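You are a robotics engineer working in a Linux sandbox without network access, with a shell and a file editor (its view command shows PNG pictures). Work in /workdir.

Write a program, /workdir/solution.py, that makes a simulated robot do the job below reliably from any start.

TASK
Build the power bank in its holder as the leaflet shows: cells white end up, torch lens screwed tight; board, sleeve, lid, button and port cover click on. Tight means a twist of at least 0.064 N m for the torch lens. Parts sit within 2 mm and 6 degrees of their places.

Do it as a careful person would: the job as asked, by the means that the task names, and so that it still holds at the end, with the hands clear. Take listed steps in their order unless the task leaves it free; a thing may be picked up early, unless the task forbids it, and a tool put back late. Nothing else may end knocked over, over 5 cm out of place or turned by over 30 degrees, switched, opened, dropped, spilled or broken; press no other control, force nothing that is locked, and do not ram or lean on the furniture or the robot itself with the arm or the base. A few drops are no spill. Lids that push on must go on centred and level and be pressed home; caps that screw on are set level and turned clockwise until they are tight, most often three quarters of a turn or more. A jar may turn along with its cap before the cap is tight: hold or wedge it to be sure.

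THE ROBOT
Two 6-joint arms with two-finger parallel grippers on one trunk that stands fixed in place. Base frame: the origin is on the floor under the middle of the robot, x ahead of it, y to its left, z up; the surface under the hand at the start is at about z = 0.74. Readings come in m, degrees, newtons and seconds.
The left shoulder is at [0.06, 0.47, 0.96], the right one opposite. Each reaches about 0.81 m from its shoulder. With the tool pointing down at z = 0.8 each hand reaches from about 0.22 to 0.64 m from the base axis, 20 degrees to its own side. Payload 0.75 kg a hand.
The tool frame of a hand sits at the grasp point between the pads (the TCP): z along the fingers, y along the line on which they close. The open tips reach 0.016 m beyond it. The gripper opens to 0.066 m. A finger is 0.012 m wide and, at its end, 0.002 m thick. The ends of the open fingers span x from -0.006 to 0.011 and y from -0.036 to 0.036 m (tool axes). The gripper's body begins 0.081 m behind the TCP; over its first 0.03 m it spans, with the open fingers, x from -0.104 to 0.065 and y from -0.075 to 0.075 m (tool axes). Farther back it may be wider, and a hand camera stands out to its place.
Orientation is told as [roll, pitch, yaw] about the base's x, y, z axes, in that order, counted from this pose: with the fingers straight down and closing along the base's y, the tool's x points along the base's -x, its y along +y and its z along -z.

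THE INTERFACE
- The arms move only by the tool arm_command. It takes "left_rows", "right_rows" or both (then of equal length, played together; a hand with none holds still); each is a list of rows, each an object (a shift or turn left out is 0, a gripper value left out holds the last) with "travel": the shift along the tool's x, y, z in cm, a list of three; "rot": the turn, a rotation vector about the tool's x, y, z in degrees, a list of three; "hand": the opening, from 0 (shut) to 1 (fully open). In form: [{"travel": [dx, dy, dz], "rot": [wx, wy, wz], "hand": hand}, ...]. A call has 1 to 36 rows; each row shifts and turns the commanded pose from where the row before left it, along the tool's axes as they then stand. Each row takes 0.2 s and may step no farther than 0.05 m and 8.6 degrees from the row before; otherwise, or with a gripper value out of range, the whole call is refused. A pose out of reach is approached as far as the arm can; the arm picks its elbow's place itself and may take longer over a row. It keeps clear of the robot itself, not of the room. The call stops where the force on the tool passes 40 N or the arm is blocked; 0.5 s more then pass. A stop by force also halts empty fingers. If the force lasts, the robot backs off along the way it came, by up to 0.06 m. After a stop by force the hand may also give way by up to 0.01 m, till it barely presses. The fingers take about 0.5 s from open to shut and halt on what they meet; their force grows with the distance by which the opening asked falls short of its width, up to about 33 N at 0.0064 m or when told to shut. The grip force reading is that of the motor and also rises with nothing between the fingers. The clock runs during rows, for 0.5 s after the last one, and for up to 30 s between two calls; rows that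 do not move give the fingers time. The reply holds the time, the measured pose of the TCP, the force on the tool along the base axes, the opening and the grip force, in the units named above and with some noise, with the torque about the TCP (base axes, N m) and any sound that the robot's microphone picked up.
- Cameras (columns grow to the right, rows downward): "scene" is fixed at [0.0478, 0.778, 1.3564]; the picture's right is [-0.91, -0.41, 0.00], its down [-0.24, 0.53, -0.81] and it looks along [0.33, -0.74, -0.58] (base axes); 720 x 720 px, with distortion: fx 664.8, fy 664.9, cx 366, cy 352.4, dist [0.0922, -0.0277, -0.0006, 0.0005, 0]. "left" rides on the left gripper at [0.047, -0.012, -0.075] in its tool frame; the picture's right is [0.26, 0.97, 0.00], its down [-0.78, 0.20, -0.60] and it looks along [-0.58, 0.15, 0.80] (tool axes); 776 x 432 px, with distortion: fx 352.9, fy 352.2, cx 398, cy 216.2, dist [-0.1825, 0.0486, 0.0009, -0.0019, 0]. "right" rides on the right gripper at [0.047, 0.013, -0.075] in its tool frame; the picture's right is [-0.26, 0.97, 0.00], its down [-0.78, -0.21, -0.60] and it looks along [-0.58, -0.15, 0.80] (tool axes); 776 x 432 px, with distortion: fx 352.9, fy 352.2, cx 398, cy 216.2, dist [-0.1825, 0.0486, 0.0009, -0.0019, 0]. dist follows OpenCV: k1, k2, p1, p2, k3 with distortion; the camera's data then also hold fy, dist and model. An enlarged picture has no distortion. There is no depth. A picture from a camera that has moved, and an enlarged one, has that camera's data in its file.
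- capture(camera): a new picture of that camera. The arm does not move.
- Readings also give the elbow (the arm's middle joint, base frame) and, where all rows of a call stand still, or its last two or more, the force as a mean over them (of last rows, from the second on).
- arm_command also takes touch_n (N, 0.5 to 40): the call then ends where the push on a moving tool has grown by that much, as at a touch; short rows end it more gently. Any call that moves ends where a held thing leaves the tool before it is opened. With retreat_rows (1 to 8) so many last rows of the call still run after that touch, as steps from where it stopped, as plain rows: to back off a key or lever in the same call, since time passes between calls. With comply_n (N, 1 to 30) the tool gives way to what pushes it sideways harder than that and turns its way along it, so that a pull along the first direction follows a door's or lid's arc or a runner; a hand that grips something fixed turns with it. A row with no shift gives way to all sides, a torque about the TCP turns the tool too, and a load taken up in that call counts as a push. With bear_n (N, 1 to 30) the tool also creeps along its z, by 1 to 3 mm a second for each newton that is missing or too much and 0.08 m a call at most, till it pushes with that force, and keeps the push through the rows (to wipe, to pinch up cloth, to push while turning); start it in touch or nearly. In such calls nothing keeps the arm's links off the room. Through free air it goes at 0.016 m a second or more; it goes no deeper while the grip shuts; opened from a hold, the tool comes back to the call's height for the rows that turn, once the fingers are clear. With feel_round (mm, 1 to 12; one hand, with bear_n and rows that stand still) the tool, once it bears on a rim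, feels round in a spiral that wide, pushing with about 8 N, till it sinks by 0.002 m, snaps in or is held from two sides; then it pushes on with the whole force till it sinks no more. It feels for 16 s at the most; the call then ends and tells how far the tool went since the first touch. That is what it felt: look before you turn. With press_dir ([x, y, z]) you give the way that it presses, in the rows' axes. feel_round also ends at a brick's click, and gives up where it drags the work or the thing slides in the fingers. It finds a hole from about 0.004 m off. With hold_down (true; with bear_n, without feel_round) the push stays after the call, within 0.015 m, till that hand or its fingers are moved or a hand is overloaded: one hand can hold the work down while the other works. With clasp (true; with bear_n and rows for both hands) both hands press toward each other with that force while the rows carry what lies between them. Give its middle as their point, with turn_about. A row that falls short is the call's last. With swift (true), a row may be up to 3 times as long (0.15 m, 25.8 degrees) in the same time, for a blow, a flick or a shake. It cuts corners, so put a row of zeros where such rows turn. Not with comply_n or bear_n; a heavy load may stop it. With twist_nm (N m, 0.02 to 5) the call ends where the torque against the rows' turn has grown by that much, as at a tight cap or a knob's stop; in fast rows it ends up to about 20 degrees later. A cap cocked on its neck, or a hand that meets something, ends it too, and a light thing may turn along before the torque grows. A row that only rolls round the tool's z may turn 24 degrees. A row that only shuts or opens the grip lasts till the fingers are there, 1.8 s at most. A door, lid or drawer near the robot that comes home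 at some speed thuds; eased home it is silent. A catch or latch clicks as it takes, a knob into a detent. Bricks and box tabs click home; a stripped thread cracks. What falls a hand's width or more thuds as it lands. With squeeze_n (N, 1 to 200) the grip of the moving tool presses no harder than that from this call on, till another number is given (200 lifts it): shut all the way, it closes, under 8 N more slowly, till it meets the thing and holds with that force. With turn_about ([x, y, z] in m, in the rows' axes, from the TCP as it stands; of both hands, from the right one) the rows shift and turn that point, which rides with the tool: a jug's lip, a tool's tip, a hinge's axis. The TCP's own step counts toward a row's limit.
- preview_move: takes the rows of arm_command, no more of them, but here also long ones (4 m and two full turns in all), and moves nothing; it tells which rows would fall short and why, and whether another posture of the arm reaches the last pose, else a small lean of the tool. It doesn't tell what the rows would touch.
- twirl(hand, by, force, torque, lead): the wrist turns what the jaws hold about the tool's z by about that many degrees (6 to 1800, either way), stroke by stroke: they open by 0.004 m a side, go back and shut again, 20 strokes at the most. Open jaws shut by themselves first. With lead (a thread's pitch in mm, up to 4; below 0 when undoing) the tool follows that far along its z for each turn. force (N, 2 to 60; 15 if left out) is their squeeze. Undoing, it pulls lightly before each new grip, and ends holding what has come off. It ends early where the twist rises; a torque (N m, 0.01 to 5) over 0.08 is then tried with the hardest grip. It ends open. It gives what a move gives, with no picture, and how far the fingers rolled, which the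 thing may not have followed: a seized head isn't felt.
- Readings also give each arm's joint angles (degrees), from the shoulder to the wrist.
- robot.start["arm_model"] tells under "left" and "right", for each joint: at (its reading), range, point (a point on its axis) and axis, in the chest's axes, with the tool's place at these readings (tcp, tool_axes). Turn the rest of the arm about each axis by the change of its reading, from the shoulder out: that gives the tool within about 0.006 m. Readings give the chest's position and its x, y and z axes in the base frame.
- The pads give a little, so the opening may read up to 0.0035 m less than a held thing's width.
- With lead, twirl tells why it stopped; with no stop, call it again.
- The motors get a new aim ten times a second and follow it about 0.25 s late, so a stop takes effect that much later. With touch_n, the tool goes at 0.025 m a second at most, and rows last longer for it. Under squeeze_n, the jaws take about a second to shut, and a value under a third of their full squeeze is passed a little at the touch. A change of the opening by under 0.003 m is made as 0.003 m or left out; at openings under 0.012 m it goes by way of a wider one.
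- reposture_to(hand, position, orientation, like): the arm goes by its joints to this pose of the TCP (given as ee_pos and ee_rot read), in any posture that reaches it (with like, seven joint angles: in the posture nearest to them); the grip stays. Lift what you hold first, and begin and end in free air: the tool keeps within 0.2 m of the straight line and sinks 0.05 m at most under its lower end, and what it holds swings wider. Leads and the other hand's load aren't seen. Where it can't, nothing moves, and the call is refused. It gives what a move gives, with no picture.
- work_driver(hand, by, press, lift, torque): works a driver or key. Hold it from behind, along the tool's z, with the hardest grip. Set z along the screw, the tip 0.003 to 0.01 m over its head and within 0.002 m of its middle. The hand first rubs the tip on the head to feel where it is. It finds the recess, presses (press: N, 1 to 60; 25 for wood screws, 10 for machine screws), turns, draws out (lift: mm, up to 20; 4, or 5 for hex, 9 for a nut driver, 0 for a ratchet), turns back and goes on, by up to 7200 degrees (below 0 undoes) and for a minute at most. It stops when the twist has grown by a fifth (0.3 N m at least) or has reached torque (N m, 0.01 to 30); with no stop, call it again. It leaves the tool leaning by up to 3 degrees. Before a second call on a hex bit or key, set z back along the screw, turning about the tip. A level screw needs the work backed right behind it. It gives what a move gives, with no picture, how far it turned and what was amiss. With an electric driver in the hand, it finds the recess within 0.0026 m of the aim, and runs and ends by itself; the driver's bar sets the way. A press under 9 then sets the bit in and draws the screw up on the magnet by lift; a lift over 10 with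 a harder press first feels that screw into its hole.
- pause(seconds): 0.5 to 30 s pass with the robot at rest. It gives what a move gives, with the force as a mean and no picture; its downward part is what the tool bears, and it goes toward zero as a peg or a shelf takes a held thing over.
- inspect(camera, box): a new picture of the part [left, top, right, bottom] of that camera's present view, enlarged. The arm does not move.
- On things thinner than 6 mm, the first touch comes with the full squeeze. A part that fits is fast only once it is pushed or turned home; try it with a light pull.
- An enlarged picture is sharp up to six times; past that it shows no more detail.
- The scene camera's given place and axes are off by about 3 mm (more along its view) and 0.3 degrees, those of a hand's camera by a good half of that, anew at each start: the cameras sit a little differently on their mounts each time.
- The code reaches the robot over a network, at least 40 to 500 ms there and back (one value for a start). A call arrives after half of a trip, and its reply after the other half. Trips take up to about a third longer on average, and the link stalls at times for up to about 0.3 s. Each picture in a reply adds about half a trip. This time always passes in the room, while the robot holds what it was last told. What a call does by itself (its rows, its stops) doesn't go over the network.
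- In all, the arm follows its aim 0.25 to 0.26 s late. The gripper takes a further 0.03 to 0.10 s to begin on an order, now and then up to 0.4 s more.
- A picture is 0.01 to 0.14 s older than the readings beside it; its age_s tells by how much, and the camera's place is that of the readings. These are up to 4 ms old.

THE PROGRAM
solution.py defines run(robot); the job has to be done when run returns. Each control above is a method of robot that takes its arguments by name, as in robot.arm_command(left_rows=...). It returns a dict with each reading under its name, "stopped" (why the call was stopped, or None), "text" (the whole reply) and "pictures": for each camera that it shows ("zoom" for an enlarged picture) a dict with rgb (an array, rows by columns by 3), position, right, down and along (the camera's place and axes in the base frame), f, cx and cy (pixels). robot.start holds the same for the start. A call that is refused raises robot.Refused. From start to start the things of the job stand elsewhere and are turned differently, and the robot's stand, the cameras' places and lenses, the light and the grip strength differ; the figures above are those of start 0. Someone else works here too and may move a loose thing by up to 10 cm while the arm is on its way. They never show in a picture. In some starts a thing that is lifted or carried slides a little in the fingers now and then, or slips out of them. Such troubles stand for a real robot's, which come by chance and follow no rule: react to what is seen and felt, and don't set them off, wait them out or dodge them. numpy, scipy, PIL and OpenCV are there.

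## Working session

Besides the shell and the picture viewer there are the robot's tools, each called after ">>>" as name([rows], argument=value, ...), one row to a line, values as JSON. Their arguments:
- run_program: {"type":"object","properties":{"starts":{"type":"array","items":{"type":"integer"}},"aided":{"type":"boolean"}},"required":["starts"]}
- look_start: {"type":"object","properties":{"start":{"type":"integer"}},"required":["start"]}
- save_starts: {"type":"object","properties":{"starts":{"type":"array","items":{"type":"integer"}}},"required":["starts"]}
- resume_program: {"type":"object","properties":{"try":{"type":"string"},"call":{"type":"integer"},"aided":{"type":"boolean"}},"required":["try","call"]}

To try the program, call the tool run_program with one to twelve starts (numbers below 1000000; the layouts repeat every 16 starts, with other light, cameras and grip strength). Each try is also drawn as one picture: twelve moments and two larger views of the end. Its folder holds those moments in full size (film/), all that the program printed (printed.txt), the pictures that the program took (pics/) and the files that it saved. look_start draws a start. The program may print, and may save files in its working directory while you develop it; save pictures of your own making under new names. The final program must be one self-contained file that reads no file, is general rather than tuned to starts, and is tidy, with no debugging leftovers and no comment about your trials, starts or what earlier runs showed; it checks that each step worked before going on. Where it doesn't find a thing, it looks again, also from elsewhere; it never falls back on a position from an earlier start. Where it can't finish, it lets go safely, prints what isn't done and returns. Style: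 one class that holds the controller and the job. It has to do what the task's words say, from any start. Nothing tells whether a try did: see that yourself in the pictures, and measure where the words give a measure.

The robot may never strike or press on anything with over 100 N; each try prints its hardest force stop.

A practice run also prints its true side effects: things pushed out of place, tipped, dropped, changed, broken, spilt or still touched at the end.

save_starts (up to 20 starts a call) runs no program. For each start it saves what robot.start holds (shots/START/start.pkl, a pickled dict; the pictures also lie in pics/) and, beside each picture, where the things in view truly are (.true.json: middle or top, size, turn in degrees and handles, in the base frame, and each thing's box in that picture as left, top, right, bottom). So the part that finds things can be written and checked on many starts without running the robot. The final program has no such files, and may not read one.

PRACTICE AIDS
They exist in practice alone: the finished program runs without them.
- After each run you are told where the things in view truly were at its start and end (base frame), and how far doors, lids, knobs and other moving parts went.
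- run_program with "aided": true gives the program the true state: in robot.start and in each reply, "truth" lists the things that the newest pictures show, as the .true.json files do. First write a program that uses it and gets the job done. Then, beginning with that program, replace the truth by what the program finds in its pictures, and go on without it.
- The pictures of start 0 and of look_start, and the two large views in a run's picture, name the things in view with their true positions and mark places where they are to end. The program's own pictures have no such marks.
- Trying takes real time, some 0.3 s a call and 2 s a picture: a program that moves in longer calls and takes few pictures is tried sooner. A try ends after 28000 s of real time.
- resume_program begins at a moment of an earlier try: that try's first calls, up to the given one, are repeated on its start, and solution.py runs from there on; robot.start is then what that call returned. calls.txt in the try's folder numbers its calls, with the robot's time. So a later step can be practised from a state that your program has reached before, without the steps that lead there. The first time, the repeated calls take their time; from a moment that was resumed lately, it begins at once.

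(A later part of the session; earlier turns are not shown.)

```bash
cd /workdir; cat src/d_parts.py
```

```text
# ---------------------------------------------------------------- the parts

LEANS = tuple(range(-48, 49, 8))


def grip_site(width, tip, low, top, slides=(0,), at=(0, 0), turn=0.0, cost=0.0, room=9, precise=True, leeway=2, leans=LEANS,
              flipped=False):
    """Where a part can be held, in mm and degrees.

    tip is the fingertips' height, low the lowest that a leaning tip may come, top that of the faces held, slides are shifts
    along them, room is how much wider the fingers open, leeway is how far off they may be in height, a site that isn't
    precise serves only to fetch the part, and one that is flipped is told for the part lying upside down.
    """
    return Record(width=width * MM, tip=tip * MM, low=low * MM, top=top * MM, slides=np.array(slides) * MM, at=np.array(at) * MM,
                  turn=turn * DEG, cost=cost, room=room * MM, precise=precise, leeway=leeway, leans=np.array(leans) * DEG,
                  flipped=flipped)


def underside_site(length, width, height):
    slides = (0,) if length == width else np.linspace(-1, 1, 5) * (length / 2 - 6)
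    return grip_site(width, max(height - 10, 0), max(height - 14, -1), height, slides, precise=False, leans=range(-46, 47, 23), flipped=True)


ROUND = 24
LONG = (0, -15, 15, -30, 30, -42, 42)
END_ON = range(16, 41, 8)
SIDEWAYS = (-120, -105, -90, -75, 75, 90, 105, 120)
KINDS = {
    "holder": Record(size=(160, 91, 17.5), turns=2, sites=[]),
    "tray": Record(size=(114, 51, 17.5), turns=2, sites=[]),
    "rack": Record(size=(184, 76, 17), turns=2, sites=[]),
    "blue": Record(size=(106, 43, 2), turns=2, sites=[grip_site(43, -0.8, -4, 1.3, LONG + (-47, 47), leeway=0.8)]),
    "deep": Record(size=(107, 44, 24), turns=2, sites=[grip_site(44, 14, 10, 24, LONG + (-47, 47))]),
    "cell": Record(size=(18, 18, 65), turns=ROUND, sites=[
        grip_site(18, 55, 46, 65, leans=[lean for lean in range(-64, 65, 8) if lean not in END_ON]),
        grip_site(18, 55, 46, 65, cost=8, leans=END_ON), grip_site(18, 55, 46, 65, cost=1, precise=False, leans=END_ON),
        grip_site(18, 36, 0, 65, cost=-8, precise=False, leans=SIDEWAYS)]),
    "shallow": Record(size=(107, 44, 11), turns=2, sites=[grip_site(44, 4, 1.5, 11, LONG)]),
    "red": Record(size=(100, 38, 10), turns=2, sites=[
        grip_site(11.5, 4.5, 3, 10, (0, -5, 5), leeway=1), grip_site(23.5, 4.5, 3, 10, turn=90, cost=0.5, leeway=1)]),
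    "board": Record(size=(96, 38, 14), turns=1, sites=[
        grip_site(38, 2.5, 1.2, 5.7, LONG[:3], leeway=1), grip_site(38, 2.5, 1.2, 5.7, LONG[3:], precise=False, leeway=1),
        grip_site(20, 8, 6.8, 14, at=(35, 0), turn=90, cost=5, room=7, precise=False, leeway=1),
        *[grip_site(14, 7, 6.3, 10, at=(-38, 0), turn=turn, cost=7, precise=False, leeway=1) for turn in (30, 60, 90, 120, 150)]]),
    "sleeve": Record(size=(114, 51, 82), turns=2, sites=[
        grip_site(51.3, 70, 61, 82, LONG[:5]), grip_site(51.3, 70, 61, 82, LONG[5:], precise=False),
        *[grip_site(1.6, 70, 61, 82, (0, -10, 10), (56.2, 0), 90, 6, 14, False, flipped=flipped) for flipped in (False, True)]]),
    "lid": Record(size=(114, 51, 22), turns=1, sites=[grip_site(51.3, 9, 6, 16, LONG)]),
    "lens": Record(size=(27, 27, 12), turns=ROUND, sites=[
        grip_site(27, 5, 3.5, 12, leeway=1.2), grip_site(27, 6, 0, 12, cost=-8, precise=False, leans=SIDEWAYS)]),
    "button": Record(size=(13, 13, 9), turns=ROUND, sites=[
        grip_site(12.8, 5, 4.2, 9, room=7, leeway=0.8), grip_site(12.8, 4.5, -1, 9, cost=-8, precise=False, leans=SIDEWAYS)]),
    "cover": Record(size=(28, 20, 8), turns=2, sites=[grip_site(20.2, 5.2, 4.5, 8.3, leeway=0.8), grip_site(28, 5.2, 4.5, 8.3, turn=90, cost=0.3, leeway=0.8)]),
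}
WOBBLE = {"blue": 2, "board": 1.2, "cell": 1}
SMALL_PARTS = ("lens", "cover", "button")
SWAYING = ("blue", "cell", "shallow")
RIDERS = {"shallow": ("red", "board"), "red": ("board",), "sleeve": ("lid", *SMALL_PARTS), "lid": SMALL_PARTS}
THIN_WALL = 0.005
TIPPED = 69 * DEG
SIDE_RESTS = {"sleeve": [rot_x(np.pi / 2), rot_y(np.pi / 2)], "lens": [rot_y(np.pi / 2)], "button": [rot_y(np.pi / 2)],
              "cover": [rot_x(TIPPED), rot_y(TIPPED)]}
FINGER_FACE = np.array([(x * (TIP_HALF_WIDTH + 0.29 * back), 0, -back) for x in np.linspace(-1, 1, 21) for back in np.arange(0, 0.0085, 0.0005)])


@cache
def grips_of(kind):
    """The ways to hold a part: the tool's pose in the part's axes, the point between the pads that bears it, its width and a cost."""
    grips = []
    for site in KINDS[kind].sites + [underside_site(*KINDS[kind].size)] * (kind != "cell"):
        frame = inverse(resting(kind, rot_x(np.pi * site.flipped)))
        for side in (0, np.pi) if KINDS[kind].turns == 1 or site.at.any() else (0,):
            for lean in site.leans:
                R = rot_z(site.turn + side) @ DOWN @ rot_y(lean)
                height = max(site.tip, site.low + TIP_HALF_WIDTH * abs(np.sin(lean)))
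                face = FINGER_FACE @ R.T + height * UP
                touching = face[face[:, 2] < site.top].mean(0)
                for slide in site.slides:
                    middle = np.r_[site.at + slide * rot_z(site.turn)[:2, 0], touching[2]]
                    tool = pose(R, middle - touching + height * UP - R @ TIP_MIDDLE)
                    grips.append(Record(pose=frame @ tool, pad=apply(inverse(tool), middle), width=site.width, opening=site.width + site.room,
                                        lean=lean, precise=site.precise, leeway=site.leeway,
                                        cost=site.cost + (abs(lean - 5 * DEG) / (24 * DEG)) ** 2 + (slide / 0.025) ** 2))
    body = placed_solids(Record(shape=SHAPES[kind], pose=np.eye(4)))
    return [grip for grip in grips if grip.width > THIN_WALL or clearance(apply(grip.pose, finger_points(grip.opening)), body) > 0.0033]


def way_out(grip, tool):
    """The way in which the open fingers leave a part: up, or along themselves where one of them is inside it."""
    return UP if grip.width > THIN_WALL else -tool[:3, 2]


@cache
def holds_of(kind, roll=0.0):
    """The tool's poses for each grip, by the part's symmetries; roll tilts the line on which the fingers close."""
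    holds = []
    for grip in grips_of(kind):
        middle, R = apply(grip.pose, grip.pad), rotation(roll * np.cross(UP, grip.pose[:3, 1]))
        rolled = pose(R, middle - R @ middle - grip.width * abs(roll) / 4 * UP) @ grip.pose
        holds.append([turn @ rolled for turn in symmetries(kind)])
    return np.array(holds)


def symmetries(kind):
    return [flat_pose(0, 0, 0, 2 * np.pi * k / KINDS[kind].turns) for k in range(KINDS[kind].turns)]


def likest(kind, where, hold, like):
    """The pose of a hold on a part, in the symmetric way that is most like a given pose."""
    best = min((where @ turn @ hold for turn in symmetries(kind)), key=lambda T: np.linalg.norm(difference(T, like)[3:]))
    if KINDS[kind].turns == ROUND:
        best = where @ flat_pose(0, 0, 0, difference(like, best)[3:] @ where[:3, 2]) @ inverse(where) @ best
    return best


def middle_of(kind, where):
    return apply(where, (0, 0, KINDS[kind].size[2] * MM / 2))


def resting(kind, R):
    """The pose of a part that is turned by R and stands centred on the origin."""
    length, width, height = KINDS[kind].size
    box = grid_points((-length / 2, length / 2), (-width / 2, width / 2), (0, height)) @ R.T
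    return pose(R, -np.r_[box.mean(0)[:2], box[:, 2].min()])


def rests_of(kind):
    """The ways in which a part may lie on the table, upright first."""
    return [resting(kind, R) for R in [np.eye(3), rot_x(np.pi)] + SIDE_RESTS.get(kind, [])]


def halfway(part):
    """The poses on the way to upright: a thick part that has fallen over on its end, a flat one tipped over its balance."""
    length, _, height = np.array(KINDS[part.kind].size) * MM
    if height > 0.4 * length:
        return [resting(part.kind, rot_y(np.pi / 2))] if tilt_of(part.pose) > 30 * DEG else []
    tipped = pose(rot_y(TIPPED), (length / 2, 0, 0.012)) @ pose(None, (-length / 2, 0, 0))
    return [tipped, tipped @ flat_pose(0, 0, 0, np.pi)][:3 - KINDS[part.kind].turns] if tilt_of(part.pose) > 120 * DEG else []


def fallen(thing):
    return tilt_of(thing.pose) > 10 * DEG


def hull_points(kind):
    length, width, height = KINDS[kind].size
    if KINDS[kind].turns == ROUND:
        ring = circles(width, count=8)[0]
    else:
        ring = oblong(length, width, -0.8, step=13)[0]
    return np.vstack([raised(ring, z) for z in np.linspace(0, height, 2 + int(height // 25))]) * MM


TRUNK = (np.array([(1.0, 0, 0), UP]), np.array([0.176, 0.86]))


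def fixtures_round(holder):
    """The leaflet that leans behind the holder and the wall behind that, as solids."""
    facing = flat_pose(*holder[:3, 3], wrap(yaw_of(holder) + np.pi / 2, np.pi))
    leaflet = Record(kind="solid", normals=np.array([rot_y(30 * DEG) @ (-1, 0, 0), (0, 1, 0), (0, -1, 0), UP]),
                     offsets=np.array([-0.114 * np.cos(30 * DEG), 0.218, 0.218, 0.27]))
    wall = Record(kind="solid", normals=np.array([[-1.0, 0, 0]]), offsets=np.array([-0.31]))
    return placed_solids(Record(shape=[leaflet, wall], pose=facing))


def recipe(slack, rim=None, seat=None, leave=0.0, force=0, spot=None, cants=(0,), over=None, jostle=0.25):
    """How a part is set in its place, by heights above that place in mm.

    slack is how well it has to be lined up (mm level, mm up, degrees of tilt and of turn), rim is where it has to find
    an opening, seat holds the heights at which it stands beside and in a close fit, and leave is where it is let go.
    force snaps it home, if need be pressing on spot, cants are the tilts toward the robot at which it still goes in,
    over holds a part that it has to pass first, with the height of that, and jostle is how far a touch moves what is built.
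    """
    entry = max(rim or 0, *(seat or (0,)), leave) * MM
    return Record(slack=slack, rim=rim and rim * MM, seat=seat and np.array(seat) * MM, leave=leave * MM, entry=entry,
                  top=over[1] * MM if over else entry, over=over and over[0], force=force, spot=spot and np.array(spot) * MM,
                  cants=cants, cant=0.0, jostle=jostle, tips=False)


RECIPES = {
    "table": recipe((3, 2, 1.5, 4), seat=(0, 0), jostle=0),
    "tip": recipe((4, 3, 2, 5), jostle=0),
    "blue": recipe((0.4, 1.5, 0.8, 0.3), leave=13, cants=(0, 4, 8)),
    "deep": recipe((0.35, 1, 0.6, 0.25), rim=7, cants=(0, 4, 7)),
    "cell": recipe((0.5, 1.2, 1, 10), rim=23.5, leave=12),
    "shallow": recipe((0.45, 1, 0.6, 0.3), rim=7.5, leave=-2),
    "red": recipe((0.5, 1, 0.8, 0.5), seat=(1, 1)),
    "board": recipe((0.5, 1, 0.8, 0.6), seat=(4.1, 0.8), force=32, spot=(4, 0, 11)),
    "sleeve": recipe((0.6, 1.2, 0.6, 0.5), rim=22, seat=(5.7, 1.5), force=32, over=("shallow", 65.5), jostle=1),
    "lid": recipe((0.6, 1, 0.6, 0.5), seat=(4.2, 1.2), force=32, spot=(5, 0, 16)),
    "lens": recipe((0.6, 1, 1, 10), seat=(6.8, 3.8)),
    "cover": recipe((0.5, 1, 1, 1.2), seat=(5.2, 1.5), leave=2.5, force=26, spot=(0, 0, 8.3)),
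    "button": recipe((0.5, 1, 1, 10), seat=(4, 1.2), leave=2, force=26, spot=(0, 0, 9)),
}

# The leaflet's steps: each part, what it is set on, and where on that (mm).
STEPS = ([("blue", "tray", (0, 0, 9)), ("deep", "tray", (0, 0, 10.2))]
         + [("cell", "deep", (x, y, 0.5)) for x, y in sorted(HOLES, key=lambda p: (-p[1], -p[0]))]
         + [("shallow", "deep", (0, 0, 57.2)), ("red", "shallow", (0, 0, 9)), ("board", "red", (0, 0, 5.7)),
            ("sleeve", "holder", (0, 0, 12)), ("lid", "sleeve", (0, 0, 76)),
            ("lens", "lid", (-38, 0, 16)), ("cover", "lid", (35, 0, 10.8)), ("button", "lid", (-12, 0, 12))])
LATE_PARTS = [kind for kind, _, _ in STEPS[12:]]
```

```bash
cd /workdir; sed -n 1,340p src/f_main.py
```

```text
# ---------------------------------------------------------------- the builder

SPARE = 0.005
STIFFNESS = np.array([200, 285, 285, 69, 165, 10])
SHOULDER = np.eye(6)[1]
MOST_TRIM = np.r_[[0.006] * 3, [0.7 * DEG] * 3]
LEVEL = np.array([1, 1, 0, 0, 0, 1])
SUNK = 0.0014

# An arm's errors are its joints' offsets and twists of its base, its hand and its camera's mount.
JOINTS, BASE, DRIFT, MOUNT = (slice(6 * k, 6 * k + 6) for k in range(4))
ARM_SPREADS = (np.eye(6) * (2 * DEG) ** 2, spread_of(3, 0.4), spread_of(0.35, 0.06), spread_of((2, 2, 3), 0.25))
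PICTURE_SPREAD = spread_of(0.1, 0.1)
SHIFT = spread_of((1.5, 1.5, 0.3), (0.7, 0.7, 1))
NUDGES = (spread_of((2.5, 2.5, 0.5), (1, 1, 2)), spread_of((7, 7, 4), (4, 4, 7)))
SLIPS = ((1.2, 0.3, 1.5, 1), (3, 0.5, 4, 2), (8, 0.5, 14, 2))
DROPS = (spread_of(3, 3), spread_of((12, 12, 8), (6, 6, 14)))
LET_GO = spread_of((1.5, 1.5, 2), 1.5)
MOST_THINGS = 28
RELAY_COST = 7
ROLL, ROLL_COST = 7 * DEG, 9
LEAST_MERIT, LEAST_SUPPORT, UPRIGHT_FAVOUR = 0.3, 120, 1.2
SURVEY = ((0.3, (0.25, 0.34, 0.43, 0.52, 0.61, 0.70)), (0.06, (0.66, 0.55, 0.45, 0.35, 0.25)))
CLEAR_SIGHT = 22 * DEG
WHITE_END = 0.15
TWIST = 0.09
SCREW_SQUEEZE = 8
MOST_TURN = 1500 * DEG

# How far a part may be off its place (mm level, mm up, degrees of tilt and of turn) to be home, on its seat, or near.
HOME, CELL_HOME, ON_SEAT, NEAR = (3, 2.6, 2.6, 3), (5, 6, 6, 180), (3, 7, 8, 7), (14, 14, 20, 20)
ON_NECK, SCREWED_DOWN = (4.5, 7, 8, 180), (4.5, 1.8, 8, 180)


def reach_cost(spare):
    return np.where(spare < SPARE, np.inf, (np.maximum(0.04 - spare, 0) / 0.025) ** 2 + (np.maximum(0.012 - spare, 0) / 0.004) ** 2)


def upright_enough(heights):
    """Whether a tool points down and closes about level, by the upward parts of its x, y and z axes."""
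    return (heights[..., 2] < -0.4) & (np.abs(heights[..., 1]) < 0.45)


def looseness(shoulder, q):
    """How far each joint droops under the arm's weight, and how far its friction holds it back."""
    T = forward(shoulder, q)[0]
    reach = np.linalg.norm((wrist_of(T) + 0.07 * T[:3, 2] - shoulder)[:2])
    return np.array([0, 2.2 * reach, 0.45, 0, 0, 0]) * DEG, np.array([0.07, 1.65 * reach, 0.25, 0.1, 0.12, 0.1]) * DEG


def slack_scale(slack):
    return np.r_[np.array(slack)[[0, 0, 1]] * MM, np.array(slack)[[2, 2, 3]] * DEG]


class Builder:
    """Keeps a map of the bench and of the arms' own errors, and builds the power bank by it."""

    def __init__(self, robot):
        self.robot, self.reply = robot, robot.start
        self.things = []
        self.watched = []
        self.snapped = False
        self.failures = []
        self.empty_grasps = 0
        self.rehearsed = set()
        self.fixtures = [TRUNK]
        self.bare = np.zeros(PLAN.shape[:2], bool)
        self.spread = np.zeros((48 + 6 * MOST_THINGS,) * 2)
        chest = pose(np.array(self.reply["chest axes"]).T, self.reply["chest position"])
        self.arms = []
        for k, name in enumerate(HANDS):
            read = read_pose(self.reply, name)
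            self.arms.append(Record(
                name=name, shoulder=apply(chest, self.reply["arm_model"][name]["point"][1]), aim=read, looked_from=read,
                mount=inverse(read) @ camera_pose(self.reply["pictures"][name]), looks=0, error=np.zeros(24),
                slot=np.arange(24 * k, 24 * k + 24), trim=np.zeros(6), misses=0, wood=None, held=None, grip=None, width=0.0,
                shaken=False))
            for part, spread in zip((JOINTS, BASE, DRIFT, MOUNT), ARM_SPREADS):
                self.forget(self.arms[k].slot[part], spread)
        for arm in self.arms:
            self.anchor(arm)

    def call(self, control, **arguments):
        self.reply = getattr(self.robot, control)(**arguments)
        self.listen(self.reply)
        return self.reply

    def listen(self, reply):
        """Notes whether the part at hand was last heard snapping in or popping out."""
        for sound in re.findall(r"\b(snap|pop)\b", reply.get("text", "")):
            self.snapped = sound == "snap"

    # ------------------------------------------------------------ the map

    def forget(self, slot, spread):
        self.spread[slot, :] = self.spread[:, slot] = 0
        self.spread[np.ix_(slot, slot)] = spread

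    def loosen(self, thing, spread):
        """Allows for a thing having moved, and with it what is built on it."""
        moved = [thing] + [other for other in self.things if other.built and other.kind in RIDERS.get(thing.kind, ())]
        L = np.vstack([lever(thing.pose[:3, 3], other.pose[:3, 3]) for other in moved])
        slots = np.concatenate([other.slot for other in moved])
        self.spread[np.ix_(slots, slots)] += L @ spread @ L.T

    def tie(self, thing, base, spread):
        """Makes the map as sure of a thing as of the base that it stands on, but for the given spread."""
        L = lever(base.pose[:3, 3], thing.pose[:3, 3])
        self.spread[thing.slot, :] = L @ self.spread[base.slot, :]
        self.spread[:, thing.slot] = self.spread[:, base.slot] @ L.T
        self.loosen(thing, spread)

    def play(self, arm, slide, across, pivot, wobbles):
        """The spread of a held part that slides along the pads and across them (mm), pivots (degrees) and wobbles between them."""
        wobble = wobbles * WOBBLE.get(arm.held.kind, 0.5)
        L = lever(arm.grip.pad, arm.held.in_hand[:3, 3])
        return L @ spread_of((slide, across, slide), (wobble, pivot, wobble)) @ L.T

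    def add_thing(self, kind, where, spread):
        first = min(set(range(48, len(self.spread), 6)) - {thing.slot[0] for thing in self.things})
        thing = Record(kind=kind, shape=SHAPES[kind], pose=where, slot=np.arange(first, first + 6), in_hand=None,
                       built=False, touched=False, seen=None, step=None)
        self.things.append(thing)
        self.forget(thing.slot, spread)
        return thing

    def remove(self, thing):
        self.things = [other for other in self.things if other is not thing]

    def all_of(self, kind):
        return [thing for thing in self.things if thing.kind == kind]

    def reading(self, arm):
        return read_pose(self.reply, arm.name)

    def base_error(self, arm):
        return nudged(pose(None, arm.shoulder), arm.error[BASE]) @ pose(None, -arm.shoulder)

    def tool(self, arm, read=None):
        """Where the tool truly is at a reading, by default the latest."""
        q = joints_for(arm.shoulder, self.reading(arm) if read is None else read) + arm.error[JOINTS]
        return nudged(self.base_error(arm) @ forward(arm.shoulder, q)[0], arm.error[DRIFT])

    def joints_at(self, arm, T):
        """The joint readings at which the tool truly is at T."""
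        return joints_for(arm.shoulder, inverse(self.base_error(arm)) @ nudged(T, -arm.error[DRIFT])) - arm.error[JOINTS]

    def spare(self, arm, T):
        """The reach that is left with the tool truly at T."""
        read = forward(arm.shoulder, self.joints_at(arm, T))[0]
        return min(spare_reach(arm.shoulder, wrist_of(read)), spare_reach(arm.shoulder, wrist_of(T)) + 0.005)

    def in_reach(self, arm, T):
        """T, drawn in toward the shoulder as far as need be."""
        T = drawn_in(arm.shoulder, T)
        return drawn_in(arm.shoulder, T, SPARE + spare_reach(arm.shoulder, wrist_of(T)) - self.spare(arm, T))

    def solids(self, leave_out=(), near=None, within=0.0):
        return [solid for thing in self.things if not any(thing is other for other in leave_out)
                and (near is None or np.linalg.norm((thing.pose[:3, 3] - near)[:2]) < within + KINDS[thing.kind].size[0] * MM / 2)
                for solid in placed_solids(thing)]

    def green_solids(self, grow, leave_out=None):
        return [solid for thing in self.things if thing.kind in ("cell", "board") and thing is not leave_out
                for solid in placed_solids(thing, grow)]

    def place_view(self, view):
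        arm = view.arm
        view.tool = self.tool(arm, view.read)
        view.pose = view.tool @ nudged(arm.mount, arm.error[MOUNT])
        if arm.held:
            arm.held.pose = view.tool @ arm.held.in_hand

    def relative_motion(self, view, thing):
        """How a thing moves against a camera with each number of the map."""
        arm, at, A = view.arm, thing.pose[:3, 3], np.zeros((6, len(self.spread)))
        A[:, arm.slot[MOUNT]] = -lever(view.pose[:3, 3], at) @ turned_axes(view.tool)
        if thing is arm.held:
            A[:, thing.slot] = turned_axes(view.tool)
        else:
            A[:, thing.slot] = np.eye(6)
            A[:, arm.slot[JOINTS]] = -jacobian(arm.shoulder, joints_for(arm.shoulder, view.read) + arm.error[JOINTS], at)
            A[:, arm.slot[BASE]] = -lever(arm.shoulder, at)
            A[:, arm.slot[DRIFT]] = -lever(view.tool[:3, 3], at)
        return A

    def learn(self, found):
        """Carries what a picture showed about one thing over to the whole map."""
        gain = self.spread @ found.motion.T @ np.linalg.inv(found.before)
        self.spread -= gain @ (found.before - found.spread) @ gain.T
        self.spread = (self.spread + self.spread.T) / 2
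        change = gain @ found.twist
        for arm in self.arms:
            arm.error += change[arm.slot]
        for thing in self.things:
            if thing.in_hand is None:
                thing.pose = nudged(thing.pose, change[thing.slot])
            else:
                thing.in_hand = nudged(thing.in_hand, change[thing.slot])

    def examine(self, view, thing, search=None, doubt=np.zeros((6, 6))):
        """Fits a thing to a picture near where the map has it, searching as widely as the map is unsure."""
        A = self.relative_motion(view, thing)
        spread = A @ self.spread @ A.T + A[:, thing.slot] @ doubt @ A[:, thing.slot].T + PICTURE_SPREAD
        middle = (view.pose[:3, 3] + thing.pose[:3, 3]) / 2
        body = changed(thing, shape=OVERTURNED.get(thing.kind, thing.shape) if tilt_of(thing.pose) > 45 * DEG else thing.shape,
                       others=self.solids([thing], middle, np.linalg.norm((middle - thing.pose[:3, 3])[:2]) + 0.06),
                       green=self.green_solids(0.5 * MM, thing) if thing.kind == "cell" else [])
        found = max((fit(view, changed(body, pose=guess), thing.pose, spread)
                     for guess in rough_fits(view, body, spread if search is None else search)),
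                    key=lambda f: f.share * f.count ** 0.2 * np.exp(-0.01 * f.surprise))
        found.motion, found.before, found.doubt = A, spread, doubt
        width = np.sqrt(np.trace(spread[:3, :3])) if search is None else 0
        if width > WIDE_SEARCH:
            found.good = found.share > (0.9 if width > 2.5 * WIDE_SEARCH else 0.8) and found.count > max(20, 0.5 * found.whole)
        else:
            least = 0.35 if thing.built and found.surprise < 18 and not doubt.any() else 0.55
            found.good = found.share > least and found.count * found.share >= 10
        found.good &= found.surprise < 60 and all(np.linalg.norm(middle_of(other.kind, other.pose) - middle_of(thing.kind, found.pose)) > 0.011
                                                  for other in self.all_of(thing.kind) if other is not thing)
        return found

    def doubts(self, arm, thing):
        """The spreads by which a thing may have moved since it was last seen."""
        if thing is arm.held:
            return [self.play(arm, *slip) for slip in SLIPS]
        if thing.built:
            return (SHIFT,) if thing.touched and thing.kind in SWAYING else ()
        return () if thing.kind == "holder" else NUDGES

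    def match(self, view, thing, watched=False):
        """Looks for a thing near where the map has it, farther off if it is watched, and learns from it if it is there."""
        hull = hull_points(thing.kind)
        if not in_picture(view, project(view, apply(thing.pose, hull))).any():
            return None
        found = self.examine(view, thing)
        for doubt in self.doubts(view.arm, thing):
            settled = found.good and found.surprise < 18
            if (settled and found.share > 0.85 * watched) or not (found.good or watched):
                break
            again = self.examine(view, thing, doubt=doubt)
            if thing.built:
                again.good &= again.share > 0.8 and again.count > 40
            jump = np.linalg.norm(apply(again.pose, hull) - apply(found.pose, hull), axis=1).max() / MM
            if again.good and again.share > (found.share + 0.01 * jump + (0.05 if settled else -0.1) if found.good else min(0.75, found.share + 0.25)):
                found = again
        if found.good and (thing is not view.arm.held or view.arm.shaken or found.doubt.any()):
            view.arm.shaken &= thing is not view.arm.held
            thing.touched &= found.share < 0.8 or found.count < 80
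            self.loosen(thing, found.doubt)
            self.learn(found)
            self.place_view(view)
        return found

    def turn_to(self, view):
        """Makes a picture the one that the map learns from; the hand's drift differs from place to place."""
        arm = view.arm
        way = difference(view.read, arm.looked_from)
        kept, drift = np.exp(-0.05 - np.linalg.norm(way[:3]) / 0.15 - np.linalg.norm(way[3:])), arm.slot[DRIFT]
        arm.looked_from = view.read
        arm.error[DRIFT] *= kept
        self.spread[drift, :] *= kept
        self.spread[:, drift] *= kept
        self.spread[np.ix_(drift, drift)] += (1 - kept ** 2) * ARM_SPREADS[2]
        self.place_view(view)

    def picture(self, arm):
        reply = self.robot.capture(camera=arm.name)
        picture = reply["pictures"][arm.name]
        self.listen(reply)
        arm.looks += 1
        arm.mount = nudged(arm.mount, difference(inverse(self.reading(arm)) @ camera_pose(picture), arm.mount) / arm.looks)
        view = make_view(picture, finger_screens(self.reply[arm.name + "_width"], nudged(arm.mount, arm.error[MOUNT])))
        view.arm, view.read, view.wood = arm, camera_pose(picture) @ inverse(arm.mount), arm.wood
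        self.turn_to(view)
        return view

    def look(self, arm):
        """Takes a picture and brings the map into line with it."""
        view = self.picture(arm)
        for thing in sorted(self.things, key=lambda t: -KINDS[t.kind].size[0] / np.linalg.norm(t.pose[:3, 3] - view.pose[:3, 3])):
            thing.seen = self.match(view, thing, any(thing is other for other in self.watched))
        if arm.wood is not None:
            self.chart(view)
        return view

    # ------------------------------------------------------------ finding

    def sightings(self, views, kind, sign):
        """The things of a kind that pictures show on the table by a sign and the map hasn't, the clearest first."""
        sightings, on_side = [], abs(sign.rest[2, 2]) < 0.5
        search = spread_of((4, 4, 0.1), (0.1, 0.1, 1 if KINDS[kind].turns == ROUND and not on_side else sign.turn / 2))
        for view in views:
            self.place_view(view)
            for patch in patches(view, sign, {"cell": 12, "rack": 8}.get(kind, 3)):
                for flip in (0, np.pi) if KINDS[kind].turns == 1 or on_side else (0,):
                    guess = flat_pose(*patch.place, sign.foot, patch.yaw + flip) @ sign.rest
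                    if self.taken(kind, guess, sign.propped):
                        continue
                    thing = self.add_thing(kind, guess, sign.spread)
                    found = self.examine(view, thing, search)
                    self.remove(thing)
                    merit = found.share ** 2 * found.count / (found.count + 0.3 * found.whole) * (0.5 + 0.6 * patch.score)
                    if found.share > 0.7 and found.surprise < 20 and found.count > max(25, 0.45 * found.whole) and merit > LEAST_MERIT:
                        sightings.append(Record(view=view, place=inverse(view.pose) @ found.pose, merit=merit))
        return sorted(sightings, key=lambda sighting: -sighting.merit)

    def taken(self, kind, where, propped=False):
        """Whether a thing can't be at a pose for the fixtures or, unless it may be propped on them, for the other things."""
        middle = middle_of(kind, where)
        return clearance(middle[None], self.fixtures) < 0 or not propped and any(
            (np.abs(apply(inverse(thing.pose), middle)[:2]) < np.array(KINDS[thing.kind].size[:2]) * MM / 2 + 0.003).all()
            for thing in self.things if thing.in_hand is None and (thing.kind, kind) != ("rack", "cell") and not fallen(thing))

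    def discover(self, views, kind, near=None):
        """Adds to the map what these pictures show best of a kind, till it has as many as there are; tells whether it found any."""
        missing = self.missing(kind)
        for sighting in self.sightings(views, kind, SIGNS[kind]):
            self.turn_to(sighting.view)
            seen = sighting.view.pose @ sighting.place
            where = flat_pose(*seen[:2, 3], SIGNS[kind].foot, yaw_of(seen))
            if self.missing(kind) and not self.taken(kind, where) and (near is None or np.linalg.norm((where - near)[:2, 3]) < 0.16):
                self.adopt(kind, where, SIGNS[kind].spread, sighting.view, views, spread_of(1, 0.5))
        return self.missing(kind) < missing

    def vote(self, view, thing, found):
        """1 if a picture bears a thing out, -1 if it speaks against it, and 0 if it shows too little of it."""
        if found and thing.kind in ("cell", "lens") and not fallen(thing):
            white = whiteness(view, thing.kind, thing.pose, self.solids([thing]))
            if white is not None:
                return 1 if white > WHITE_END and found.share > 0.5 else -1
        return 0 if not found or found.count <= 0.4 * found.whole else 1 if found.share > 0.6 else -1

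    def snapshot(self):
        return self.spread.copy(), [arm.error.copy() for arm in self.arms], [(thing, thing.pose, thing.in_hand) for thing in self.things]

    def restore(self, snapshot):
        spread, errors, things = snapshot
```

```bash
cd /workdir; sed -n 341,670p src/f_main.py
```

```text
        self.spread, self.things = spread.copy(), [thing for thing, _, _ in things]
        for arm, error in zip(self.arms, errors):
            arm.error = error.copy()
        for thing, where, in_hand in things:
            thing.pose, thing.in_hand = where, in_hand

    def adopt(self, kind, where, spread, view, views, search=None):
        """Enters a thing in the map if a picture shows it near a pose and the other pictures don't speak against it."""
        self.turn_to(view)
        before = self.snapshot()
        thing = self.add_thing(kind, where, spread)
        found = self.examine(view, thing, search)
        votes = [1 if found.good else -1]
        if found.good:
            self.learn(found)
            for other in sorted(views, key=lambda v: (v.arm is not view.arm, np.linalg.norm(difference(v.read, view.read))))[1:]:
                self.turn_to(other)
                votes.append(self.vote(other, thing, self.match(other, thing)))
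        if sum(votes) < 1 + (search is None):
            self.restore(before)
            return False
        if kind == "holder":
            self.fixtures += fixtures_round(thing.pose)
        return True

    def missing(self, kind):
        return (10 if kind == "cell" else 1) - len(self.all_of(kind))

    def vantage(self, arm, eye, target, above_axis=CLEAR_SIGHT):
        """The tool's pose at which the camera sees a target from a place, clear of the fingers."""
        sight = unit(np.subtract(target, eye))
        right = unit(np.cross((1, 0, 0), sight))
        camera = pose(np.c_[right, np.cross(sight, right), sight] @ rot_x(-above_axis), eye)
        return camera @ inverse(arm.mount)

    def view_from(self, arm, goal):
        if min(goal[2, 3], self.tool(arm)[2, 3]) > TABLE + 0.2:
            self.follow(arm, self.way(arm, self.tool(arm), goal), FULL_OPENING)
        else:
            self.travel(arm, goal, FULL_OPENING)
        return self.look(arm)

    def survey(self, kinds, offset=0.0):
        """Looks over the whole bench with both hands' cameras."""
        views = []
        for arm in self.arms:
            self.make_room(arm)
            side = np.sign(arm.shoulder[1])
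            goals = [self.vantage(arm, (0.22 + 0.3 * (x - 0.24), side * (y + offset), 1.09), (x + offset, side * (y + offset), TABLE))
                     for y, xs in SURVEY for x in xs]
            own = [self.view_from(arm, self.in_reach(arm, goal)) for goal in goals]
            arm.wood = wood_colour(own) if arm.wood is None else arm.wood
            for view in own:
                view.wood = arm.wood
            views += own
        for kind in kinds:
            self.discover(views, kind)
        for view in views:
            self.place_view(view)
            self.chart(view)
        return views

    def chart(self, view):
        """Notes where a picture shows the bare table."""
        self.bare |= from_above(view, "wood", 0) > 0.6

    def look_round(self, place):
        """Pictures of a place from as far apart as the nearer arm can take them."""
        arm = min(self.arms, key=lambda a: np.linalg.norm(a.shoulder - place))
        self.make_room(arm)
        solids = self.solids() + self.fixtures
        stands = []
        for zenith in np.array([45, 30, 15]) * DEG:
            for azimuth in np.arange(12) * 30 * DEG:
                side = rot_z(azimuth) @ rot_y(zenith) @ UP
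                T = self.vantage(arm, place + side * 0.25 / np.cos(zenith) ** 0.5, place, 15 * DEG)
                if self.stance_cost(arm, T, FULL_OPENING, solids, 0) < np.inf and self.gaps(T, FULL_OPENING, solids).min() > 5:
                    stands.append((side, T))
        chosen = stands[:1]
        while len(chosen) < min(5, len(stands)):
            chosen.append(min(stands, key=lambda stand: max(stand[0] @ side for side, _ in chosen)))
        return [self.view_from(arm, T) for _, T in sorted(chosen, key=lambda stand: stand[0][1])]

    def stray_green(self, views, points):
        """How far the pictures agree (-1 to 1) that something green, which the map hasn't, is at each point."""
        solids, green = self.solids(), self.green_solids(1.5 * MM)
        votes, voters = np.zeros(len(points)), np.ones(len(points))
        for view in views:
            self.place_view(view)
            eye, pixels = view.pose[:3, 3], project(view, points)
            rows = np.flatnonzero(in_picture(view, pixels))
            rows = rows[~out_of_sight(view, points[rows], solids) & ~blocked(2 * points[rows] - eye, eye, green)]
            votes[rows] += 2 * sample(colour_match(view, "green"), pixels[rows]) - 1
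            voters[rows] += 1
        return votes / voters

    def discover_fallen(self, views, near):
        """Adds to the map a cell that lies or leans near a place; tells whether there is one."""
        origin = np.r_[near[:2], TABLE]
        score, middle, axis = best_rod(self.stray_green(views, ROOM.reshape(-1, 3) + origin).reshape(ROOM.shape[:3]))
        ends = [pose(pointing(way), origin + middle) @ pose(None, (0, 0, -0.0325)) for way in (axis, -axis)]
        if score < 0.15 or not any(self.adopt("cell", end, spread_of(4, (6, 6, 8)), view, views) for view in views for end in ends):
            return False
        cell = self.things[-1]
        ends, others = (cell.pose, cell.pose @ UPENDED), self.solids([cell])
        for view in views:
            self.place_view(view)
        signs = [[white - WHITE_END for view in views if (white := whiteness(view, "cell", end, others)) is not None] for end in ends]
        cell.pose = ends[np.argmax([max(each, default=0.05 * end[2, 2]) for each, end in zip(signs, ends)])]
        self.forget(cell.slot, spread_of(2.5, 3))
        return True

    def support(self, views, thing):
        """The edge points of a thing that the pictures bear out less twice those that they don't, and all that are in sight."""
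        fits = []
        for view in views:
            self.turn_to(view)
            fits.append(self.examine(view, thing))
        return sum(found.count * (3 * found.share - 2) for found in fits), sum(found.count for found in fits)

    def discover_lying(self, views, kind):
        """Enters a dropped part in the map in whichever way of lying the pictures bear out best; tells whether there is one."""
        trials = []
        for part in self.all_of(kind):
            trials.append((UPRIGHT_FAVOUR * self.support(views, part)[0], self.snapshot()))
            self.remove(part)
        blank = self.snapshot()
        for sign in lying_signs(kind):
            for sighting in self.sightings(views, kind, sign)[:4]:
                self.turn_to(sighting.view)
                if self.adopt(kind, sighting.view.pose @ sighting.place, sign.spread, sighting.view, views, spread_of(1, 0.5)):
                    support, most = self.support(views, self.things[-1])
                    if support > max(0.5 * most, LEAST_SUPPORT):
                        trials.append((support * (UPRIGHT_FAVOUR if sign.rest[2, 2] > 0.5 else 1), self.snapshot()))
                    self.restore(blank)
        if trials:
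            self.restore(max(trials, key=lambda trial: trial[0])[1])
        return bool(trials)

    def search_round(self, kind, near, guesses=()):
        """Looks for a thing at some poses and round a place, whichever way it lies; tells whether it was found."""
        views = self.look_round(middle_of(kind, near))

        def at_guesses(spread):
            return any(self.adopt(kind, guess, spread, view, views) for guess in guesses for view in views)

        found = at_guesses(DROPS[0]) or self.discover(views, kind, near)
        if kind == "cell":
            found = found or self.discover_fallen(views, near[:3, 3])
        elif kind in SMALL_PARTS or not found:
            found = self.discover_lying(views, kind)
        return found or at_guesses(DROPS[1])

    def suspects(self, views, kind):
        """The few poses at which pictures of the whole bench hint at a thing that has been dropped."""
        if kind == "cell":
            places = PLAN[::2, ::2]
            green = [self.stray_green(views, raised(places.reshape(-1, 2), TABLE + z)) for z in (0.009, 0.026)]
            best = uniform_filter(np.max(green, axis=0).reshape(places.shape[:2]), 5).argmax()
            return [flat_pose(*places.reshape(-1, 2)[best], TABLE)]
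        poses = []
        for sighting in sorted([each for sign in lying_signs(kind) for each in self.sightings(views, kind, sign)], key=lambda s: -s.merit):
            where = sighting.view.pose @ sighting.place
            if all(np.linalg.norm((where - other)[:2, 3]) > 0.09 for other in poses):
                poses.append(where)
        return poses[:3]

    def search(self, kind, guesses=()):
        """Finds a thing that the map hasn't: where it is guessed to be first, then all over the bench."""
        missing = self.missing(kind)
        if guesses and self.search_round(kind, guesses[0], guesses):
            return
        for offset in (0.04, -0.04):
            views = self.survey([kind], offset)
            if self.missing(kind) < missing:
                if kind in SMALL_PARTS:
                    self.search_round(kind, self.all_of(kind)[0].pose)
                return
            if any(self.search_round(kind, where) for where in self.suspects(views, kind)):
                return
        raise LookupError(f"the {kind} is nowhere to be seen")

    # ------------------------------------------------------------ moving

    def send(self, arm, aims, opening=None, **options):
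        """Commands the arm through poses as it reads them; tells whether it was stopped."""
        aims, stopped = [drawn_in(arm.shoulder, T) for T in aims], False
        while aims and not stopped:
            rows = []
            while aims and len(rows) < 36:
                way = between(arm.aim, aims[0], 0.045, 8 * DEG)
                aims = aims[len(way) == 1:]
                # The robot takes a row to two decimals, so the aim has to add up the rounded rows.
                step = inverse(arm.aim) @ way[0]
                travel, rot = np.round(100 * step[:3, 3], 2), np.round(rotation_vector(step[:3, :3]) / DEG, 2)
                arm.aim = arm.aim @ pose(rotation(rot * DEG), travel / 100)
                rows.append({"travel": travel.tolist(), "rot": rot.tolist()})
            if opening is not None:
                rows[0]["hand"] = float(np.clip(opening / FULL_OPENING, 0, 1))
            stopped = bool(self.call("arm_command", **{arm.name + "_rows": rows}, **options)["stopped"])
            if stopped or "out of reach" in self.reply["text"]:
                arm.aim = self.reading(arm)
                self.anchor(arm)
        if arm.held:
            arm.held.pose = self.tool(arm) @ arm.held.in_hand
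            if opening is None and self.reply[arm.name + "_width"] < arm.width - 0.0038:
                raise RuntimeError(f"the {self.detach(arm).kind} left the fingers")
        return stopped

    def joints(self, arm):
        return joints_for(arm.shoulder, self.reading(arm))

    def aim_for(self, arm, q, drive=0.0):
        """The command that brings the joints to q, each driven against its friction one way or the other (-1 to 1)."""
        droop, friction = looseness(arm.shoulder, q)
        return nudged(forward(arm.shoulder, q + drive * friction - droop)[0], arm.trim)

    def anchor(self, arm):
        """Sets the arm's command, which stops and limits leave unknown, to where the arm stands."""
        aim = drawn_in(arm.shoulder, self.aim_for(arm, self.joints(arm)))
        with suppress(self.robot.Refused):
            self.call("reposture_to", hand=arm.name, position=aim[:3, 3].tolist(), orientation=read_angles(aim),
                      like=self.reply[arm.name + "_joint angles"])
            arm.aim = aim

    def strain(self, arm, point):
        """How far the joints' commands have to lead for a point of the tool to press down with a newton."""
        return jacobian(arm.shoulder, self.joints(arm), apply(self.reading(arm), point))[:3].T @ -UP / STIFFNESS

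    def follow(self, arm, path, opening=None, lead=0.0, **options):
        """Moves the tool along true poses, leading each joint by what its friction holds it back."""
        q, drive, aims = self.joints(arm), np.zeros(6), []
        for T in path:
            step = self.joints_at(arm, T) - q
            q = q + step
            drive = np.clip(drive + 8 * step / looseness(arm.shoulder, q)[1], -1, 1)
            aims.append(self.aim_for(arm, q + lead, drive))
        return self.send(arm, aims + aims[-1:], opening, **options)

    def slide(self, arm, goal, step=0.012, **options):
        return self.follow(arm, between(self.tool(arm), goal, step, 5 * DEG), **options)

    def miss(self, arm, goal, point):
        """The twist from the tool to its goal, told about a point in the tool's axes."""
        return difference(goal @ pose(None, point), self.tool(arm) @ pose(None, point))

    def tap(self, arm, goal, point, depth=0.0, lift=0.005):
        """Comes down on a pose, or so much past it, by the shoulder alone, which repeats far better than a move of all joints."""
        q = self.joints_at(arm, goal)
        rate = jacobian(arm.shoulder, q, apply(goal, point))[2, 1]
        high, low = (q + SHOULDER * height / rate for height in (lift, -depth))
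        self.send(arm, [self.aim_for(arm, high, -SHOULDER)] * 2
                  + [self.aim_for(arm, low + share * (high - low), SHOULDER) for share in (1, 0.5, 0, 0)])

    def correct(self, arm, miss, point):
        """Makes later commands at this place allow for a part of a miss; the rest is chance."""
        tool = self.tool(arm)
        arm.misses += 1
        arm.trim = np.clip(arm.trim + max(1 / (arm.misses + 0.8), 0.3) * lever(apply(tool, point), tool[:3, 3]) @ miss, -MOST_TRIM, MOST_TRIM)

    def steer(self, arm, goal, slack, point=TIP_MIDDLE, tries=6):
        """Brings the tool to its goal in free air, within the slack (mm level, mm up, degrees of tilt and of turn)."""
        for _ in range(tries):
            self.tap(arm, goal, point)
            miss = self.miss(arm, goal, point)
            self.correct(arm, miss, point)
            if np.abs(miss / slack_scale(slack)).max() < 1:
                return True
        return False

    def outline_points(self, arm, opening):
        points = [finger_points(opening), BODY_POINTS]
        if arm.held:
            points.append(apply(arm.held.in_hand, hull_points(arm.held.kind)))
        return np.vstack(points)

    def way(self, arm, start, goal, pull=0.0):
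        """Poses on the straight line to a goal, turning as the joints do; pull bows the line toward the robot."""
        a, b = (joints_for(arm.shoulder, T) for T in (start, goal))
        count = int(max(np.abs(b - a).sum() / (9 * DEG), np.linalg.norm(difference(start, goal)[:3]) / 0.03)) + 1
        return [self.in_reach(arm, pose(forward(arm.shoulder, a + share * (b - a))[0][:3, :3],
                                        (1 - share) * start[:3, 3] + share * goal[:3, 3] - (pull * np.sin(np.pi * share), 0, 0)))
                for share in np.linspace(0, 1, count + 1)]

    def route(self, arm, goal):
        """A way to the goal that goes up, across above everything, and down."""
        start = self.tool(arm)
        points = self.outline_points(arm, FULL_OPENING)
        solids = self.solids([arm.held]) + self.fixtures
        best = (-np.inf, None)
        for rise in np.arange(0, 0.16, 0.02):
            for pull in (0, 0.05):
                ends = []
                for T in (start, goal):
                    height = max(start[2, 3], goal[2, 3], TABLE + 0.085 - (apply(T, points)[:, 2].min() - T[2, 3])) + rise
                    ends.append(self.in_reach(arm, shifted(T, (0, 0, height - T[2, 3]))))
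                across = self.way(arm, *ends, pull)
                swept = np.vstack([apply(T, points) for T in across])
                margin = min(clearance(swept, solids), swept[:, 2].min() - TABLE - 0.05)
                if margin > best[0] + 0.002:
                    best = (margin, across)
                if best[0] > 0.02:
                    break
            if best[0] > 0.02:
                break
        across = best[1]
        return between(start, across[0], 0.025, 8 * DEG) + across + across[-1:] + between(across[-1], goal, 0.02, 8 * DEG)

    def travel(self, arm, goal, opening=None):
        arm.trim, arm.misses = np.zeros(6), 0
        self.anchor(arm)
        return self.follow(arm, self.route(arm, goal), opening)

    def park(self, arm):
        side = np.sign(arm.shoulder[1])
        rest = pose(rot_z(-side * 30 * DEG) @ DOWN, arm.shoulder + (0.26, -side * 0.06, 0.03))
        if np.linalg.norm(difference(rest, self.tool(arm))[:3]) > 0.03:
            self.travel(arm, rest)

    def make_room(self, arm):
        for other in self.arms:
            if other is not arm:
                self.park(other)

    def set_fingers(self, arm, opening, **options):
        return self.send(arm, [arm.aim] * 3, opening, **options)

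    def rise(self, arm, height, step=0.012, way=UP):
        self.slide(arm, self.in_reach(arm, shifted(self.tool(arm), height * way)), step)
```

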